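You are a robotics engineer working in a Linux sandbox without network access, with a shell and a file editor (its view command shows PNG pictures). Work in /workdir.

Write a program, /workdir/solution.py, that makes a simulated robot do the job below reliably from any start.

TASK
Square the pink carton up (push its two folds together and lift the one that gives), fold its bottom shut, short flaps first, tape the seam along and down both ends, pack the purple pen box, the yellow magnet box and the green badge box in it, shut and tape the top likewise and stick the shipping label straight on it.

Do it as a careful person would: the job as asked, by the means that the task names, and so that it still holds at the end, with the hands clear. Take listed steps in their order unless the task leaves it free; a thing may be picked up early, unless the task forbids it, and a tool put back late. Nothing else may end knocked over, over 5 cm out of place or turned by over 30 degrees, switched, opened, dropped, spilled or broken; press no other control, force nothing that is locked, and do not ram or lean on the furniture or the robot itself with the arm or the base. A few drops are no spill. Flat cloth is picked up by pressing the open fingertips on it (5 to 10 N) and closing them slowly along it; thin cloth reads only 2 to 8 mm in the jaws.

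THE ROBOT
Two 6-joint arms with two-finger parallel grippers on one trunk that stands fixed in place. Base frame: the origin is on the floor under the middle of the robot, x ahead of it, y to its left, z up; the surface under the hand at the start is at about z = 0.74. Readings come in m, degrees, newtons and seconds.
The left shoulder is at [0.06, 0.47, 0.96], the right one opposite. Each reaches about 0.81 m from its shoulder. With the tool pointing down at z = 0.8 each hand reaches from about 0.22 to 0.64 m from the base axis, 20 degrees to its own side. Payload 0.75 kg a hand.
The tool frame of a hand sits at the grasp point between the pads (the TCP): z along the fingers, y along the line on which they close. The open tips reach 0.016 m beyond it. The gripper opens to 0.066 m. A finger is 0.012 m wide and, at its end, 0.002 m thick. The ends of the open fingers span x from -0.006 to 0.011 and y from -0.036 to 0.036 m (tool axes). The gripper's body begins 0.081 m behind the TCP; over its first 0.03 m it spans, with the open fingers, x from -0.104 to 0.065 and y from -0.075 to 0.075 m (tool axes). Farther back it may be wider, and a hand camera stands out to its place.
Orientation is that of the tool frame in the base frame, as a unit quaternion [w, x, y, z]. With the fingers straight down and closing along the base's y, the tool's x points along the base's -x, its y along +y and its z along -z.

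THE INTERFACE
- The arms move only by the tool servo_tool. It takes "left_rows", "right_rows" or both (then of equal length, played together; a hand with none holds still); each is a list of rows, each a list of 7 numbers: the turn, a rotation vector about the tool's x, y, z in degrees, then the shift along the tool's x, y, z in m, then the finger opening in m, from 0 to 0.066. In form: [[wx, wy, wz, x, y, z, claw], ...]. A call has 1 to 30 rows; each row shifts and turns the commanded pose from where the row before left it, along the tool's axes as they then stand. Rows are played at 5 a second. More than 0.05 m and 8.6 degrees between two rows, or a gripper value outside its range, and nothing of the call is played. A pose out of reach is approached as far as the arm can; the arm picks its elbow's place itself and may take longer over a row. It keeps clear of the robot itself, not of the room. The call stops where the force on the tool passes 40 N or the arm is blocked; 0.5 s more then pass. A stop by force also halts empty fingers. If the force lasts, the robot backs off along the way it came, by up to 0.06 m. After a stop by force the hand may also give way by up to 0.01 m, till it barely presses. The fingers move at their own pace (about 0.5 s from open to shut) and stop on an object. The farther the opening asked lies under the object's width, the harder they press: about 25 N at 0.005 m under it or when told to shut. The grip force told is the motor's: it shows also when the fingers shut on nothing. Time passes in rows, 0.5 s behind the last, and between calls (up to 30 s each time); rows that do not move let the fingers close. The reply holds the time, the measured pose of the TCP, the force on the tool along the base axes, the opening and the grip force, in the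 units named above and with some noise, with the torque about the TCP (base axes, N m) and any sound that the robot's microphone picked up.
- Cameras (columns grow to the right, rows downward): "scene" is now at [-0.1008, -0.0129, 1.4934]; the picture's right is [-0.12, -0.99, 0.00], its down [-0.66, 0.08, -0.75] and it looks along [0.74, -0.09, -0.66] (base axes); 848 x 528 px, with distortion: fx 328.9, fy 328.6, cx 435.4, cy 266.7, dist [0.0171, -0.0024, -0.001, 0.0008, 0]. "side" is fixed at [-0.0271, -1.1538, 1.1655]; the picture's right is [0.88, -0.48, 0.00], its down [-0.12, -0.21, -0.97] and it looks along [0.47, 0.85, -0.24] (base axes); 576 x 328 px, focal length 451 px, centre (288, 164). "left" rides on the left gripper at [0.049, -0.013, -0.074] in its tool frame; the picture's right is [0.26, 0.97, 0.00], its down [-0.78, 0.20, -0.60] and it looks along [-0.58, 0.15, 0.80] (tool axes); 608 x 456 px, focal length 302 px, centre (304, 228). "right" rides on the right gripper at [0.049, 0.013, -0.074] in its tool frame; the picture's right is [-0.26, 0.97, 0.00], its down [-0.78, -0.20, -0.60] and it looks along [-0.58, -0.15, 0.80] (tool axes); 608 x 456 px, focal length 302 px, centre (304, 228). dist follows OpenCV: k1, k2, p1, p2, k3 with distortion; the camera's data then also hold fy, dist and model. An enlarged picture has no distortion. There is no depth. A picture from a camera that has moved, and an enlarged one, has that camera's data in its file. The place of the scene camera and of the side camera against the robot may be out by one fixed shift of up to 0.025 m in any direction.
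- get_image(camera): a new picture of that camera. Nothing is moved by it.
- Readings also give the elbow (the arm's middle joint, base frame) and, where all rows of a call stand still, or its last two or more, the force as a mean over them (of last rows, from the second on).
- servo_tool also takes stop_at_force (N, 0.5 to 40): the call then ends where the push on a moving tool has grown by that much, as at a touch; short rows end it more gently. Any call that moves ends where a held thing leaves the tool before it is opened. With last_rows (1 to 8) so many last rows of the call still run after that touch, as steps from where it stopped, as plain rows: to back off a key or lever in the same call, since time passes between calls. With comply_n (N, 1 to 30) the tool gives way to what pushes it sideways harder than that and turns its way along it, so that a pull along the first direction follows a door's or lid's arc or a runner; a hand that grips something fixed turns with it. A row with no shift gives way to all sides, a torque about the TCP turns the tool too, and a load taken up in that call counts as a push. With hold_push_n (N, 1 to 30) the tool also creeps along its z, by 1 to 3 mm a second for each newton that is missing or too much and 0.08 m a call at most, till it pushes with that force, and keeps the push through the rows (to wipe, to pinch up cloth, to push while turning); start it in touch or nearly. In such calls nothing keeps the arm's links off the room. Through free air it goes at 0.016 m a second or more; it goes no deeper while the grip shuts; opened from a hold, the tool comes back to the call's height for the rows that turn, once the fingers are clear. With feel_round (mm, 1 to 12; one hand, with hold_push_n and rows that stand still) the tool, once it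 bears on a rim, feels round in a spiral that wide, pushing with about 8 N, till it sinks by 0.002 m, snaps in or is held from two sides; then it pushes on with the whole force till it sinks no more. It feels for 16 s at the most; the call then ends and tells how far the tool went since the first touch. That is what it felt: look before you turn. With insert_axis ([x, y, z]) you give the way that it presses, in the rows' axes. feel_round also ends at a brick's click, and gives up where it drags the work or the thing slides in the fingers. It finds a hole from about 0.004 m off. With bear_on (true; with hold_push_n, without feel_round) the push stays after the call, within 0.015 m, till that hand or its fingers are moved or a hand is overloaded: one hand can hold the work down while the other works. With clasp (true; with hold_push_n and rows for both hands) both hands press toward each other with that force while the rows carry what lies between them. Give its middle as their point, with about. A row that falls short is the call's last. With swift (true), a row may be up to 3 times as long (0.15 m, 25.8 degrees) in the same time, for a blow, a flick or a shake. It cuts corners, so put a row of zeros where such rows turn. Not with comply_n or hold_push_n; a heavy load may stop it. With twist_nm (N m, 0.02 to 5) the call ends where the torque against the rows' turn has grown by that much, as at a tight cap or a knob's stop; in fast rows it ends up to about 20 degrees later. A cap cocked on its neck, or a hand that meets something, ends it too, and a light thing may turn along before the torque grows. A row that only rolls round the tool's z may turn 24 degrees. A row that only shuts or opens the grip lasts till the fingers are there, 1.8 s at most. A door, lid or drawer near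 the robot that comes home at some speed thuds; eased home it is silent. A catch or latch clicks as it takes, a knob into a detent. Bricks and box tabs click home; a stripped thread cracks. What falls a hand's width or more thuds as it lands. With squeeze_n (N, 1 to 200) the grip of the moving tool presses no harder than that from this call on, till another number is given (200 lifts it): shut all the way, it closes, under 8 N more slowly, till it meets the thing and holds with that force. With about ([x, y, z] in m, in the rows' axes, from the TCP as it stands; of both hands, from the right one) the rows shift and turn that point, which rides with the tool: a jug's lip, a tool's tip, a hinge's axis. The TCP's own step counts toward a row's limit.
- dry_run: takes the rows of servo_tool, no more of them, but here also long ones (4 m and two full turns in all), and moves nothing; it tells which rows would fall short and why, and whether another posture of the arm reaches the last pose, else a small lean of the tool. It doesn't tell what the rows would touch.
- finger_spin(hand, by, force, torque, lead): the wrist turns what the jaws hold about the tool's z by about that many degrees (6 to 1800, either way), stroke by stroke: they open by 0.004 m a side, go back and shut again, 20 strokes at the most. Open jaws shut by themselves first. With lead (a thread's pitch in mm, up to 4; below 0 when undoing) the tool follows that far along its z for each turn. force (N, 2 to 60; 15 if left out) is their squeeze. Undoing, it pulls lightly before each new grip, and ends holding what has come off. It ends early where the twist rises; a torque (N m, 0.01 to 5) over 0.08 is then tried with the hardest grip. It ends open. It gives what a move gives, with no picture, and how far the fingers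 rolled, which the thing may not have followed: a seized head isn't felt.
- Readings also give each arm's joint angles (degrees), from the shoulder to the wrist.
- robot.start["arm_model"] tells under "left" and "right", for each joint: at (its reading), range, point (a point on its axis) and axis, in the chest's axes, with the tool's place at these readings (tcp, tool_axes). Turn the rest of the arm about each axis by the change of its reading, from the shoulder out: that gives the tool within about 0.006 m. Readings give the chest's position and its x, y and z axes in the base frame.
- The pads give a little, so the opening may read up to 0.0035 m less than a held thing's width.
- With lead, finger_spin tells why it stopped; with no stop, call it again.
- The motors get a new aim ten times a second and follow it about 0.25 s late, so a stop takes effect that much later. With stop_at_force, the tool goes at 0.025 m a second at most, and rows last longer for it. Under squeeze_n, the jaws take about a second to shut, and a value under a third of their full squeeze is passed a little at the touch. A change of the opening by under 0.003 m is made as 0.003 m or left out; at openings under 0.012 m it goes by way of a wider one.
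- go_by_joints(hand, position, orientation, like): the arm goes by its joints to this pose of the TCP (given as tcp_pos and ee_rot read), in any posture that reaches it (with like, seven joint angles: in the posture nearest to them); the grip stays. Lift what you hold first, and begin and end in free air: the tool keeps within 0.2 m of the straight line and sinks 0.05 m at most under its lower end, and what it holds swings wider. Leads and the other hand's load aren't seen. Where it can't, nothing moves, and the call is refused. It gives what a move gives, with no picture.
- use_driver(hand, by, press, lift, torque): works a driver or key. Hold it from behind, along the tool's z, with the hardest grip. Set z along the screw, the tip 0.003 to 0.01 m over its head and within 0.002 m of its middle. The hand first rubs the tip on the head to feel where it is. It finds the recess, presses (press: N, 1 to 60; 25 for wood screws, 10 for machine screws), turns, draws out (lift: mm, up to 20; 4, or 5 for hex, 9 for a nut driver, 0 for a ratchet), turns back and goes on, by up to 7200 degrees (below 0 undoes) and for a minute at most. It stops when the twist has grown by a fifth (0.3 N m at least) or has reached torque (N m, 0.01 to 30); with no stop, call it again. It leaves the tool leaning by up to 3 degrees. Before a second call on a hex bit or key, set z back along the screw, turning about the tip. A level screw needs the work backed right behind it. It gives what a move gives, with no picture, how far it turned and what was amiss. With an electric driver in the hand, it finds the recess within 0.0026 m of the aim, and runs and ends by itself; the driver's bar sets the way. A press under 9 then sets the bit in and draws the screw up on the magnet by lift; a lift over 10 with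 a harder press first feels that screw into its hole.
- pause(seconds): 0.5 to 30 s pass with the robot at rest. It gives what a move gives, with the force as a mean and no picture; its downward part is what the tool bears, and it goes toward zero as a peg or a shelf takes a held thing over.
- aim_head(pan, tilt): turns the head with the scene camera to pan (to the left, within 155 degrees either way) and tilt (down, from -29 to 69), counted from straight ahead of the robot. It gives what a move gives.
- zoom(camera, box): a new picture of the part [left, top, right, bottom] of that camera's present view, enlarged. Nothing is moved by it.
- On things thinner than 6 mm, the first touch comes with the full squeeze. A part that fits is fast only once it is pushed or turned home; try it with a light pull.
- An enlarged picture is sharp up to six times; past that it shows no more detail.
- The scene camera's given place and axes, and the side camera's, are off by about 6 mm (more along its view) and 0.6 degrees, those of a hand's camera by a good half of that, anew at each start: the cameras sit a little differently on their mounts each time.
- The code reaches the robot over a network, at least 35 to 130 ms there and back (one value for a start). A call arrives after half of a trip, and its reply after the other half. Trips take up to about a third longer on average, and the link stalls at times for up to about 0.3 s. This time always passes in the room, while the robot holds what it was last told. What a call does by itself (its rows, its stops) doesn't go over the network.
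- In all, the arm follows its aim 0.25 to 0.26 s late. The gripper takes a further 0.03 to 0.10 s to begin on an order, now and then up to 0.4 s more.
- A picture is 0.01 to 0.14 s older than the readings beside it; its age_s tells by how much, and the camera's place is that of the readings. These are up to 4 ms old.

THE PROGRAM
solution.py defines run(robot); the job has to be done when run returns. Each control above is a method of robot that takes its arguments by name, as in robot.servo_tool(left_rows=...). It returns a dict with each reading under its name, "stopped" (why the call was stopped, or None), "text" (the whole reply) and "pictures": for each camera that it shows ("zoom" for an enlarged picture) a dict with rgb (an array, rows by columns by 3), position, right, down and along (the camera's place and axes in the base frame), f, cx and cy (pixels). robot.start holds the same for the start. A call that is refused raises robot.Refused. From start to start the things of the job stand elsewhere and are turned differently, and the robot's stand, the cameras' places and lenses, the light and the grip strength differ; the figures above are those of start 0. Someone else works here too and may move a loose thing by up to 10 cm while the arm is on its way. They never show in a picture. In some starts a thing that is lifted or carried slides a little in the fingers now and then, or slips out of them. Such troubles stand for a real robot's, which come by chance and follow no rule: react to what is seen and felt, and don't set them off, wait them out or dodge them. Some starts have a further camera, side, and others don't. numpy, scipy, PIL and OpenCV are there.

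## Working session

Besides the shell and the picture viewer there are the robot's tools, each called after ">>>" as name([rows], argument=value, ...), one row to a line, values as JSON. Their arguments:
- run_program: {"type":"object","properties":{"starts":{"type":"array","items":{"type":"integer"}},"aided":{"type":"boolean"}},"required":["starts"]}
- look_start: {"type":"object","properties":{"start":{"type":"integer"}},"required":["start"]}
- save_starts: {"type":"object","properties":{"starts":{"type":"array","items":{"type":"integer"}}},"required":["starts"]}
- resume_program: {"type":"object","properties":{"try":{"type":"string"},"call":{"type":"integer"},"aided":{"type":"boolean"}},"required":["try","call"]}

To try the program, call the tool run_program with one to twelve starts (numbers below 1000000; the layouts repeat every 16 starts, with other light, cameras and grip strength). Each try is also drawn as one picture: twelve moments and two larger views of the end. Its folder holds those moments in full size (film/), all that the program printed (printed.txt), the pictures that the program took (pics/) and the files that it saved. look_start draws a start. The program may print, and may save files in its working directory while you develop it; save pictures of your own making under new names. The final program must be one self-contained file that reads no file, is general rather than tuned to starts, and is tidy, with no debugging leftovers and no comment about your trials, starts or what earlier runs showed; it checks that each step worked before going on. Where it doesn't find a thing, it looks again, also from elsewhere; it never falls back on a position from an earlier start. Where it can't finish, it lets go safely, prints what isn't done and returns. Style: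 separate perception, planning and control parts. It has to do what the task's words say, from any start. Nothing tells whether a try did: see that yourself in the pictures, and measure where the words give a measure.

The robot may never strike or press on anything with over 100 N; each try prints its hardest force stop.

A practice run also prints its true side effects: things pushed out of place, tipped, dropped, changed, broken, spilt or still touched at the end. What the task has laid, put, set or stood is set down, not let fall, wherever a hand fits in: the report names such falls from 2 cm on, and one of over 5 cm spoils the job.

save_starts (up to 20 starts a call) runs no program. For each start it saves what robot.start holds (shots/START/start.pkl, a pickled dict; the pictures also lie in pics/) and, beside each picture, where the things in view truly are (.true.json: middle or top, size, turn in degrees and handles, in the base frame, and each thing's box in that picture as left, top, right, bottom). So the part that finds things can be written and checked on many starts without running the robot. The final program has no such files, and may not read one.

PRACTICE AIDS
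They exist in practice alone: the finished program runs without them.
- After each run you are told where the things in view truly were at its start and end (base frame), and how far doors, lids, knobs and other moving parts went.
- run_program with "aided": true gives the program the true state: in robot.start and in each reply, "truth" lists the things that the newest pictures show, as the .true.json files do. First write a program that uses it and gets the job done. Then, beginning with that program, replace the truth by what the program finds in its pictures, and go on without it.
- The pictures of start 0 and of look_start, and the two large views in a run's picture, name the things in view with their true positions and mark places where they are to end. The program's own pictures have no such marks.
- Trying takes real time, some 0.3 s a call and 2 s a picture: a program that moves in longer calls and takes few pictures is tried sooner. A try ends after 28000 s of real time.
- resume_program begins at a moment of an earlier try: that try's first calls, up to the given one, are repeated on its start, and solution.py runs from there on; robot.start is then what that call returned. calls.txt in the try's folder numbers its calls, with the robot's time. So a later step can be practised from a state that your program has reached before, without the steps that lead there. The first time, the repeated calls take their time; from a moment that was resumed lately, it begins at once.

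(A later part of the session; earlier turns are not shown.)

View /workdir/tmp/s.png

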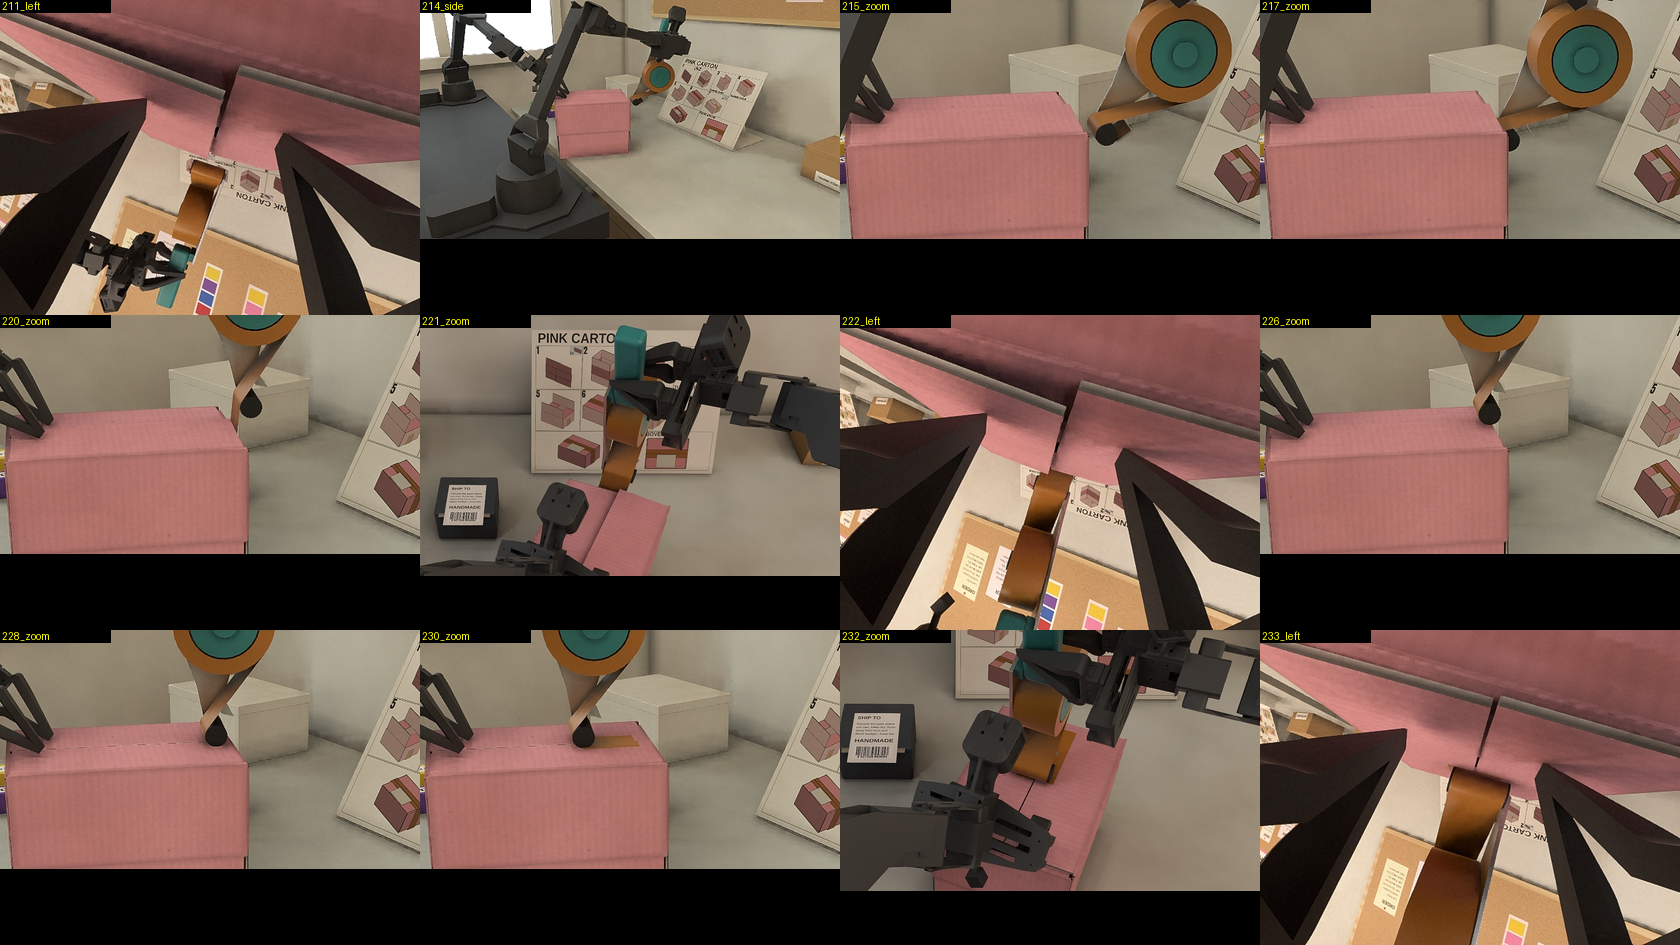

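```bash
cd /workdir; for r in 040 041 042 043 044; do echo "== $r"; cut -c1-150 runs/${r}*/printed.txt | grep -v "^ *[a-z0-9]* *\(left\|right\) " | head -34; done
```

```text
== 040
0         L p [ 0.351 -0.101  0.95 ] err [ 2 -3 15] F [ 0.4 -0.1  7.3] gap 66.1 q [ 71  36  69 -42  40  62] 
0         R p [ 0.605 -0.112  1.086] err [  3  -6 -20] F [-6.9 -1.8 -5.3] gap 21.7 q [18 46 39 69 71 96] 
cmd roller [ 0.156 -0.     0.018]
   PLAN WARN right 3 [ 0.62  -0.107  1.103] [ 17.688  53.681  22.501  67.72   74.019 105.63 ] None
   NOTE ['right hand out of reach, approached as far as the arm can: row 4 (row 4: the arm is stretched; short by 0.005 m and 1.0 degrees)']
0         R p [ 0.619 -0.108  1.083] err [ -1  -1 -20] F [-2.7 -0.7 -4.7] gap 21.7 q [ 18  57  18  66  76 109] 
    true [154.  -9.  -4.] read [152.  -7.  -1.] tilt -0 roll 3 moved [ 0. -2.  0.] []
touch     R p [ 0.595 -0.111  1.071] err [ 13 -15 -36] F [ 9.9  1.7 -3.7] gap 21.7 q [18 42 48 69 68 95] 
    true [136. -13. -16.] read [128. -14. -13.] tilt 2 roll 3 moved [ 0. -2. -0.] []
press     R p [ 0.587 -0.095  1.072] err [ 14 -12 -35] F [ 9.6  2.3 -3.4] gap 21.7 q [20 42 49 69 66 95] 
    true [137.   2. -16.] read [124.  -2. -12.] tilt 3 roll 2 moved [-4.  3. -0.] []
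up        R p [ 0.585 -0.095  1.091] err [ 12 -11 -36] F [ 1.2 -0.8 -6. ] gap 22.0 q [20 42 46 68 68 99] 
    true [134.   7.   2.] read [120.  -2.   7.] tilt 3 roll 1 moved [-4.  3. -0.] []
up        R p [ 0.575 -0.095  1.114] err [ 13  -9 -35] F [ 7.9  2.  -3.7] gap 22.0 q [21 38 48 67 67 98] 
    true [134.   8.  23.] read [121.  -3.  28.] tilt 6 roll -0 moved [-4.  3. -0.] []
up        R p [ 0.548 -0.096  1.132] err [ 13  -7 -33] F [ 8.   2.1 -3.2] gap 22.0 q [22 30 59 68 63 89] 
    true [136.   8.  42.] read [121.  -6.  44.] tilt 14 roll -0 moved [-4.  3. -0.] []
up        R p [ 0.515 -0.096  1.148] err [  9  -5 -29] F [ 5.3  1.8 -2.9] gap 21.7 q [24 21 70 70 58 79] 
    true [127.  16.  63.] read [116.  -6.  62.] tilt 20 roll -3 moved [-4.  3. -0.] []
corner    R p [ 0.5   -0.1    1.154] err [  7  -1 -31] F [ 5.   2.  -2.9] gap 21.7 q [24 18 74 70 58 76] 
    true [108.  11.  67.] read [106. -10.  68.] tilt 19 roll -3 moved [-4.  3. -0.] []
MARK corner call 159 t 278.0
top       R p [ 0.485 -0.106  1.155] err [  7  -3 -29] F [ 4.5  2.1 -2.6] gap 21.7 q [24 15 79 71 57 75] 
    true [94.  5. 69.] read [ 92. -17.  70.] tilt 19 roll -3 moved [-4.  3. -0.] []
top       R p [ 0.468 -0.107  1.151] err [  5  -2 -25] F [ 4.6  1.8 -2.7] gap 21.7 q [25 11 85 73 55 72] 
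    true [79.  4. 66.] read [ 76. -18.  66.] tilt 20 roll -3 moved [-4.  3. -0.] []
top       R p [ 0.442 -0.108  1.15 ] err [  4  -3 -22] F [ 4.1  1.5 -1.6] gap 21.7 q [26  7 91 74 53 70] 
    true [56.  2. 65.] read [ 52. -20.  65.] tilt 20 roll -3 moved [-4.  3. -0.] []
top       R p [ 0.418 -0.107  1.15 ] err [  5  -2 -22] F [ 3.7  1.3 -2. ] gap 21.7 q [28  3 96 75 51 69] 
    true [31.  1. 65.] read [ 28. -21.  65.] tilt 20 roll -3 moved [-4.  3. -0.] []
MARK top call 167 t 285.3
== 041
cmd roller [0.103 0.002 0.1  ]
   NOTE ['heard: rip']
press     R p [ 0.489 -0.105  1.15 ] err [  2   1 -19] F [4.2 1.8 0.2] gap 21.7 q [24 16 79 73 57 72] 
    true [102.  12.  65.] read [100. -13.  66.] tilt 20 roll -4 moved [-4.  3. -0.] []
press     R p [ 0.485 -0.11   1.149] err [-3  2 -5] F [2.8 1.4 4.9] gap 21.7 q [23 14 82 76 57 68] 
    true [101.   9.  65.] read [100. -13.  65.] tilt 22 roll -5 moved [-4.  3. -0.] []
   NOTE ['heard: rip']
roll      R p [ 0.47  -0.118  1.149] err [ 3 -2 -6] F [3.6 1.4 4.2] gap 21.7 q [23 10 87 76 56 66] 
    true [89.  0. 66.] read [ 87. -23.  65.] tilt 22 roll -5 moved [-4.  3. -0.] []
press     R p [ 0.466 -0.116  1.147] err [-2  0  7] F [1.5 1.1 9.9] gap 21.7 q [24 10 89 79 56 63] 
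    true [90.  2. 65.] read [ 86. -16.  63.] tilt 24 roll -5 moved [-4.  3. -0.] []
roll      R p [ 0.451 -0.121  1.142] err [ 4 -5  3] F [3.2 1.  6.9] gap 22.0 q [24  7 94 79 54 61] 
    true [90. -1. 65.] read [ 73. -25.  59.] tilt 28 roll -5 moved [-4.  3. -0.] []
roll      R p [ 0.432 -0.12   1.139] err [ 4 -6  0] F [2.9 1.  6.4] gap 22.4 q [25  4 98 80 53 60] 
    true [76. -1. 65.] read [ 53. -26.  56.] tilt 29 roll -5 moved [-4.  3. -0.] []
   NOTE ['heard: rip']
roll      R p [ 0.411 -0.118  1.139] err [ 4 -5 -1] F [3.1 0.8 5.8] gap 22.4 q [ 27   1 102  81  51  59] 
    true [56. -2. 65.] read [ 33. -25.  56.] tilt 29 roll -5 moved [-4.  3. -0.] []
MARK top call 175 t 290.3
   NOTE ['heard: rip']
lift      R p [ 0.41  -0.115  1.171] err [  3  -2 -29] F [-0.2 -0.6 -6.1] gap 21.7 q [28  0 95 72 53 74] 
    true [21. -5. 85.] read [ 19. -29.  86.] tilt 20 roll -4 moved [-4.  3.  0.] []
lift      R p [ 0.411 -0.114  1.2  ] err [  3  -1 -29] F [-0.5  0.3 -6. ] gap 21.7 q [28  0 89 68 55 81] 
    true [ 20.  -5. 113.] read [ 19. -29. 115.] tilt 19 roll -4 moved [-4.  3.  0.] []
== 042
0         L p [ 0.352 -0.103  0.945] err [ 3 -5 22] F [0.1 0.2 9.5] gap 66.1 q [ 71  37  70 -44  39  64] 
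0         R p [ 0.411 -0.118  1.139] err [ 4 -5 -1] F [3.1 0.8 5.8] gap 22.4 q [ 27   1 102  81  51  59] 
cmd roller [ 0.018 -0.016  0.055]
   NOTE ['heard: rip']
ease true [51  1 65] read [ 32 -25  59] cmd [ 37 -19  73] F [-3 -2 -2] tilt 26 roll -5 mv [-4  3] 89 90
letgo true [51  1 65] read [ 32 -25  59] cmd [ 37 -19  73] F [-3 -2 -2] tilt 26 roll -5 mv [-4  3] 89 90
   NOTE ['heard: rip']
roll true [34  0 65] read [ 17 -26  60] cmd [ 12 -20  73] F [4 1 1] tilt 26 roll -5 mv [-4  3] 89 90
roll true [-8 -1 65] read [-17 -28  60] cmd [-18 -20  78] F [ 3  2 -1] tilt 28 roll -5 mv [-4  3] 89 90
roll true [-48   3  65] read [-49 -26  62] cmd [-48 -19  83] F [ 3  2 -3] tilt 30 roll -5 mv [-4  3] 89 90
   NOTE ['heard: snap']
roll true [-79   2  75] read [-80 -26  70] cmd [-78 -21  91] F [ 2  2 -3] tilt 36 roll -4 mv [-4  3] 89 90
roll true [-101    4   67] read [-103  -29   55] cmd [-103  -21   76] F [ 2  2 -3] tilt 46 roll -4 mv [-4  3] 89 90
hold      L p [ 0.491 -0.11   0.949] err [ 3 -4 16] F [ 1.4 -2.   7.2] gap 0.0 q [ 52  53  39  10  40 -14] 
   PLAN WARN right 5 [ 0.17  -0.105  1.107] [ 71.578 -29.282 140.309 170.445  11.489 -46.526] [ 73.202 -29.295 141.143 179.571  12.461 -56.396]
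   NOTE ['right hand out of reach, approached as far as the arm can: row 7 (row 7: joint 4 at its end (1 is at the shoulder); short by 0.007 m and 1.0
roll true [-107    1   67] read [-109  -33   53] cmd [-113  -23   76] F [ 1  3 -4] tilt 53 roll -3 mv [-4  3] 89 90
MARK end call 194 t 315.1
== 043
cmd roller [ 0.018 -0.016  0.055]
   NOTE ['heard: rip']
hop true [20 -4 67] read [ 17 -30  67] cmd [ 22 -19  93] F [-1 -1 -6] tilt 20 roll -4 mv [-4  3] 89 90
hop true [-2 -7 69] read [ -5 -31  70] cmd [ -3 -22  93] F [ 3  2 -3] tilt 20 roll -4 mv [-4  3] 89 90
   NOTE ['heard: rip']
down true [ 2  0 65] read [ -1 -22  62] cmd [ -3 -22  63] F [1 1 6] tilt 28 roll -5 mv [-4  3] 89 90
   NOTE ['heard: rip']
roll true [-28  -2  65] read [-36 -28  58] cmd [-43 -22  63] F [3 1 3] tilt 35 roll -4 mv [-4  3] 89 90
   NOTE ['heard: rip, rip']
roll true [-82  -3  65] read [-88 -28  53] cmd [-93 -22  63] F [2 2 0] tilt 42 roll -3 mv [-4  4] 89 90
hold      L p [ 0.494 -0.115  0.949] err [ 5 -9 37] F [ 0.8 -1.1 11.5] gap 0.0 q [ 52  54  39  11  38 -14] 
MARK end call 188 t 311.0
roll true [-109   -1   65] read [-116  -27   50] cmd [-118  -20   63] F [ 2  2 -1] tilt 46 roll -3 mv [-4  4] 89 90
corner true [-123    0   63] read [-129  -26   47] cmd [-133  -20   58] F [ 2  3 -1] tilt 46 roll -3 mv [-4  4] 89 90
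   NOTE ['heard: rip']
corner true [-121   -1   64] read [-128  -24   47] cmd [-133  -20   48] F [0 0 3] tilt 47 roll -3 mv [-4  4] 89 90
corner true [-120    2   64] read [-128   -8   45] cmd [-118  -19   38] F [-7  0  8] tilt 48 roll -2 mv [-4  4] 89 90
   NOTE ['heard: rip']
wall true [-74   1  64] read [-93 -19  34] cmd [-98 -20  28] F [-2  0  4] tilt 54 roll -2 mv [-4  4] 90 90
   NOTE ['heard: rip']
wall true [-58   0  63] read [-84 -17  27] cmd [-88 -21  18] F [-2  0  6] tilt 56 roll -2 mv [-4  4] 90 90
wall true [-50   0  65] read [-82 -15  20] cmd [-88 -21   8] F [-1  0  7] tilt 60 roll -2 mv [-4  4] 90 90
MARK wall call 203 t 323.4
== 044
cmd roller [-0.097 -0.018  0.063]
roll true [-119   -3   64] read [-125  -27   47] cmd [-128  -22   60] F [ 1  2 -1] tilt 46 roll -3 mv [-4  4] 89 90
   PLAN WARN right 4 [ 0.158 -0.101  1.123] [ 73.6   -30.422 137.287 162.782   5.335 -29.575] [ 75.122 -30.702 137.149 178.935   4.685 -45.35 ]
off true [-151   -5   55] read [-153  -29   43] cmd [-153  -20   68] F [ 1  2 -5] tilt 42 roll -2 mv [-4  4] 89 90
   PLAN WARN right 0 [ 0.158 -0.1    1.118] [ 74.7 -29.1 139.3 176.6   5.9 -43.3] [ 75.177 -30.179 137.808 179.672   5.867 -46.074]
   NOTE ['right hand out of reach, approached as far as the arm can: row 3 (row 3: joint 4 at its end (1 is at the shoulder); short by 0.006 m and 1.0
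down true [-150   -4   56] read [-153  -27   42] cmd [-153  -17   53] F [-1  0 -2] tilt 43 roll -3 mv [-4  4] 89 90
wall true [-138   -3   40] read [-131  -27   34] cmd [-123  -16   53] F [-3 -2 -4] tilt 40 roll -3 mv [-4  4] 89 90
wall true [-138   -4   31] read [-117  -25   34] cmd [-108  -14   53] F [-3 -3 -5] tilt 36 roll -3 mv [-4  4] 89 90
   NOTE ['heard: snap, rip, snap']
wall true [-138   -2   25] read [-114  -15   30] cmd [-98 -12  43] F [-5 -2 -1] tilt 34 roll -2 mv [-4  4] 89 90
wall true [-137   -5   24] read [-111   -4   29] cmd [-99 -10  28] F [-6  0  4] tilt 35 roll -1 mv [-3  3] 89 90
   NOTE ['heard: rip, snap']
wall true [-136   -5   23] read [-113    7   26] cmd [-99  -8  13] F [-9  0 10] tilt 37 roll 0 mv [-3  3] 89 90
MARK wall call 205 t 325.8
   NOTE ['heard: rip, snap']
cut true [-138   -2   23] read [-122   10   21] cmd [-99  -4  13] F [-11  -1   8] tilt 33 roll 0 mv [-3  3] 89 90
cut true [-140   -3   26] read [-123   12   24] cmd [-99  -4  13] F [-11  -1  10] tilt 27 roll 1 mv [-3  3] 89 90
away true [-137   -4   23] read [-141   -6   12] cmd [-149   -2   13] F [2 3 1] tilt 34 roll 0 mv [-3  1] 89 90
away true [-170   -7   36] read [-169  -17   29] cmd [-169   -2   53] F [ 1  0 -5] tilt 31 roll 0 mv [-3  1] 89 90
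```

```bash
cd /workdir; ls dev; wc -l dev/*.py
```

```text
__pycache__
bot.py
cam.py
cart.py
core.py
geo.py
go.sh
gunx.py
job.py
kin.py
lab.py
last.sh
plan.py
pr.sh
run.py
sheet.py
tail.sh
tp.py
  108 dev/bot.py
   30 dev/cam.py
   25 dev/cart.py
  273 dev/core.py
   96 dev/geo.py
   22 dev/gunx.py
  272 dev/job.py
   46 dev/kin.py
   38 dev/lab.py
  274 dev/plan.py
   68 dev/run.py
   14 dev/sheet.py
   15 dev/tp.py
 1281 total
```

```bash
cd /workdir; cat dev/core.py
```

```text
from collections import namedtuple

import cv2
import numpy as np
from scipy.spatial.transform import Rotation

X, Y, Z = np.eye(3)
HANDS = {'left': 1, 'right': -1}
OPEN, SHUT, TIP = 0.066, 0.0, 0.016


class Trouble(Exception):
    """A step did not work, and the job cannot go on."""


# ---------------------------------------------------------------- geometry

def unit(v):
    v = np.asarray(v, float)
    return v / np.linalg.norm(v)


def rot(axis, degrees):
    x, y, z = unit(axis)
    k = np.array([[0, -z, y], [z, 0, -x], [-y, x, 0]])
    a = np.radians(degrees)
    return np.eye(3) + np.sin(a) * k + (1 - np.cos(a)) * k @ k


def sind(a):
    return np.sin(np.radians(a))


def cosd(a):
    return np.cos(np.radians(a))


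def wrap(a, period=360):
    return (a + period / 2) % period - period / 2


def heading(v):
    return np.degrees(np.arctan2(v[1], v[0]))


def along(degrees):
    return np.array([cosd(degrees), sind(degrees), 0])


def rotvec(R):
    return Rotation.from_matrix(R).as_rotvec(degrees=True)


def turned(v):
    return Rotation.from_rotvec(v, degrees=True).as_matrix()


def angle_between(A, B):
    return np.linalg.norm(rotvec(A.T @ B))


def slerp(A, B, t):
    return A @ turned(rotvec(A.T @ B) * t)


def frame(z, x=None, y=None):
    """Tool axes with the fingers along z, and x or y as near to the given direction as may be."""
    z = unit(z)
    x = np.cross(y, z) if x is None else np.asarray(x, float)
    x = unit(x - z * (x @ z))
    return np.column_stack([x, np.cross(z, x), z])


def leaning(direction, lean):
    """Tool axes with the fingers lean degrees from straight down toward direction, the hand's camera below."""
    return frame(direction * sind(lean) - Z * cosd(lean), x=-direction * cosd(lean) - Z * sind(lean))


# -------------------------------------------------------------- kinematics

UPPER_ARM, FOREARM, WRIST, ELBOW_BEND = 0.3059, 0.300, 0.1997, 11.27
JOINT_RANGE = np.array([[-175, 175], [-104, 70], [25, 178], [-175, 175], [-105, 126], [-175, 175]], float)
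JOINT_STIFFNESS = np.array([45, 250, 230, 35, 70, 35])     # N m per radian
JOINT_LAG = np.array([0.25, 0.5, 0.45, 0.25, 0.25, 0.25])  # degrees by which friction holds a joint back
LINK_WEIGHTS = (7.5, 4.0, 1.8)                             # N at the elbow, the wrist and the TCP


def shoulder(hand):
    return np.array([0.06, 0.47 * HANDS[hand], 0.96])


def chain(hand, q):
    """The joints' axes, a point on each, and the pose of the TCP."""
    s, base = HANDS[hand], shoulder(hand)
    waist = rot(Z, -s * q[0])
    elbow = base + waist @ rot(Y, q[1] + ELBOW_BEND) @ Z * UPPER_ARM
    arm = waist @ rot(Y, q[1] + q[2])
    wrist = elbow + arm @ Z * FOREARM
    rolled = arm @ rot(Z, -s * q[3])
    R = rolled @ rot(Y, q[4]) @ rot(Z, -s * q[5])
    axes = np.array([-s * Z, waist @ Y, waist @ Y, -s * arm @ Z, rolled @ Y, -s * R @ Z])
    return axes, np.array([base, base, elbow, wrist, wrist, wrist]), wrist + R @ Z * WRIST, R


def forward(hand, q):
    return chain(hand, q)[2:]


def inverse(hand, p, R, near):
    """The joint angles for a pose, with the wrist turned most like in near; None if it is out of reach."""
    s = HANDS[hand]
    w = p - R @ Z * WRIST - shoulder(hand)
    d = np.linalg.norm(w)
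    if not 0.05 < d < UPPER_ARM + FOREARM:
        return None
    upper = np.degrees(np.arccos((UPPER_ARM ** 2 + d * d - FOREARM ** 2) / (2 * UPPER_ARM * d)))
    lower = np.degrees(np.arccos((FOREARM ** 2 + d * d - UPPER_ARM ** 2) / (2 * FOREARM * d)))
    slope = np.degrees(np.arccos(w[2] / d))
    arm = [-s * heading(w), slope - upper - ELBOW_BEND, upper + lower + ELBOW_BEND]
    M = (rot(Z, heading(w)) @ rot(Y, slope + lower)).T @ R
    bend, first, last = np.degrees(np.arccos(np.clip(M[2, 2], -1, 1))), heading(M[:, 2]), heading([-M[2, 0], M[2, 1]])
    options = [np.array(arm + [wrap(-s * (first + flip)), sign * bend, wrap(-s * (last + flip))])
               for flip, sign in ((0, 1), (180, -1))]
    return min(options, key=lambda q: np.abs(q - near)[3:].sum())


def joint_room(q):
    """Degrees left to the nearest end of a joint's range."""
    return -90.0 if q is None else np.minimum(q - JOINT_RANGE[:, 0], JOINT_RANGE[:, 1] - q).min()


def give(hand, q, loads):
    """Degrees by which the joints yield to the arm's weight and to loads: (point in the tool's axes, force)."""
    axes, points, p, R = chain(hand, q)
    forces = [(at, -weight * Z, joints) for at, weight, joints in zip((points[2], points[3], p), LINK_WEIGHTS, (2, 3, 6))]
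    forces += [(p + R @ at, force, 6) for at, force in loads]
    torque = sum((axes * np.cross(at - points, force)).sum(1) * (np.arange(6) < joints) for at, force, joints in forces)
    return np.degrees(torque / JOINT_STIFFNESS)


# ------------------------------------------------------------- arm control

Way = namedtuple('Way', 'p R grip push', defaults=(None, None, None, None))
Way.__doc__ = """Where the TCP is to be, the opening, and the force to be put on what it touches; None keeps a value."""


class Arm:
    """What one arm has been told, and how its soft joints are allowed for."""

    def __init__(self, hand, reading):
        self.hand = hand
        self.read(reading)
        self.grip = OPEN
        self.contact = Z * TIP
        self.load = []
        self.restart()

    def read(self, reading):
        w, x, y, z = reading[self.hand + '_ee_rot']
        self.p = np.array(reading[self.hand + '_tcp_pos'])
        self.R = Rotation.from_quat([x, y, z, w]).as_matrix()
        self.q = np.array(reading[self.hand + '_joint angles'])[[0, 1, 3, 4, 5, 6]]
        self.gap = reading[self.hand + '_finger_gap']
        self.force = np.array(reading.get(self.hand + '_mean force', reading[self.hand + '_force']))

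    def restart(self):
        """Take the pose that is read for the commanded one, as the robot does at the start and after a stop."""
        self.aim = (self.p, self.R)
        self.way = Way(self.p, self.R, self.grip, np.zeros(3))
        self.joints, self.drag, self.trim = self.q, np.zeros(6), np.zeros(6)

    @property
    def tip(self):
        return self.p + self.R @ self.contact

    def aim_at(self, way):
        """The pose to command so that the arm comes to rest at way."""
        q = inverse(self.hand, way.p, way.R, self.joints)
        if joint_room(q) < 0:
            raise Trouble(f'the {self.hand} arm does not reach {np.round(way.p, 3)}')
        self.drag = np.clip(self.drag + (q - self.joints) / 0.4, -1, 1)
        self.joints, self.way = q, way
        wanted = q - give(self.hand, q, self.load + [(self.contact, -way.push)]) + self.drag * JOINT_LAG + self.trim
        return forward(self.hand, np.clip(wanted, JOINT_RANGE[:, 0] - [0, 0, 8, 0, 0, 0], JOINT_RANGE[:, 1]))


def filled(way, before):
    return Way(*(old if new is None else new for new, old in zip(Way(*way), before)))


def between(a, b, t):
    return Way(a.p + (b.p - a.p) * t, slerp(a.R, b.R, t), b.grip, a.push + (np.asarray(b.push) - a.push) * t)


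class Arms:
    """Moves both arms through poses in the base frame."""

    ROW_TIME, ROWS_A_CALL, ROW_SHIFT, ROW_TURN = 0.2, 30, 0.048, 8.3

    def __init__(self, robot):
        self.robot = robot
        self.arm = {hand: Arm(hand, robot.start) for hand in HANDS}
        self.sounds = ''

    def __getitem__(self, hand):
        return self.arm[hand]

    def call(self, name, **arguments):
        reply = getattr(self.robot, name)(**arguments)
        if 'left_tcp_pos' in reply:
            for arm in self.arm.values():
                arm.read(reply)
        self.sounds += ''.join(line for line in reply['text'].split('\n') if line.startswith('heard'))
        if reply.get('stopped'):
            for arm in self.arm.values():
                arm.restart()
        return reply

    def jump(self, hand, p, R, like):
        """Go by the joints, through free air, to the posture most like the given one."""
        arm = self[hand]
        arm.joints, arm.trim = inverse(hand, p, R, np.array(like, float)), np.zeros(6)
        if arm.joints is None:
            raise Trouble(f'the {hand} arm does not reach {np.round(p, 3)}')
        arm.drag = np.sign(arm.joints - arm.q)
        arm.aim = arm.aim_at(Way(p, R, arm.grip, np.zeros(3)))
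        x, y, z, w = Rotation.from_matrix(arm.aim[1]).as_quat().tolist()
        reply = self.call('go_by_joints', hand=hand, position=arm.aim[0].tolist(), orientation=[w, x, y, z],
                          like=np.insert(arm.joints, 2, 0).tolist())
        return not reply['stopped']

    def move(self, speed=0.15, turn=38, rest=1, options=None, **ways):
        """Take each named hand through its list of ways, both in step. False if the robot stopped on the way."""
        ways = {hand: w if isinstance(w, list) else [w] for hand, w in ways.items()}
        aims = {hand: [] for hand in ways}
        for k in range(max(map(len, ways.values()))):
            legs = {hand: (self[hand].way, filled(w[min(k, len(w) - 1)], self[hand].way)) for hand, w in ways.items()}
            seconds = max(max(np.linalg.norm(b.p - a.p) / speed, angle_between(a.R, b.R) / turn,
                              np.linalg.norm(b.push - a.push) / 10) for a, b in legs.values())
            steps = max(1, int(np.ceil(seconds / self.ROW_TIME - 1e-6)))
            for i in range(1, steps + 1):
                for hand, (a, b) in legs.items():
                    aims[hand].append((*self[hand].aim_at(between(a, b, i / steps)), b.grip))
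        return self.play({hand: a + a[-1:] * rest for hand, a in aims.items()}, options or {})

    def play(self, aims, options):
        rows = {hand: [] for hand in aims}
        for targets in zip(*aims.values()):
            pairs = [(self[hand], target) for hand, target in zip(aims, targets)]
            parts = int(np.ceil(max(max(np.linalg.norm(p - arm.aim[0]) / self.ROW_SHIFT,
                                        angle_between(arm.aim[1], R) / self.ROW_TURN, 1) for arm, (p, R, _) in pairs)))
            for arm, (p, R, grip) in pairs:
                (p0, R0), step = arm.aim, rotvec(arm.aim[1].T @ R) / parts
                rows[arm.hand] += [[*step.tolist(), *((R0 @ turned(step * i)).T @ (p - p0) / parts).tolist(), float(grip)]
                                   for i in range(parts)]
                arm.aim, arm.grip = (p, R), grip
        for first in range(0, len(next(iter(rows.values()))), self.ROWS_A_CALL):
            batch = {hand + '_rows': r[first:first + self.ROWS_A_CALL] for hand, r in rows.items()}
            if self.call('servo_tool', **batch, **options)['stopped']:
                return False
        return True

    def settle(self, *hands):
        """In free air: take up what is left between the wanted and the read pose."""
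        for hand in hands:
            self[hand].trim += np.clip(self[hand].joints - self[hand].q, -3, 3) * 0.8
        return self.move(**{hand: Way() for hand in hands})

    def shift(self, hand, by, **how):
        return self.move(**{hand: Way(self[hand].way.p + by)}, **how)

    def fingers(self, hand, opening, squeeze=200):
        return self.move(**{hand: Way(grip=opening)}, rest=0, options={'squeeze_n': squeeze})
```

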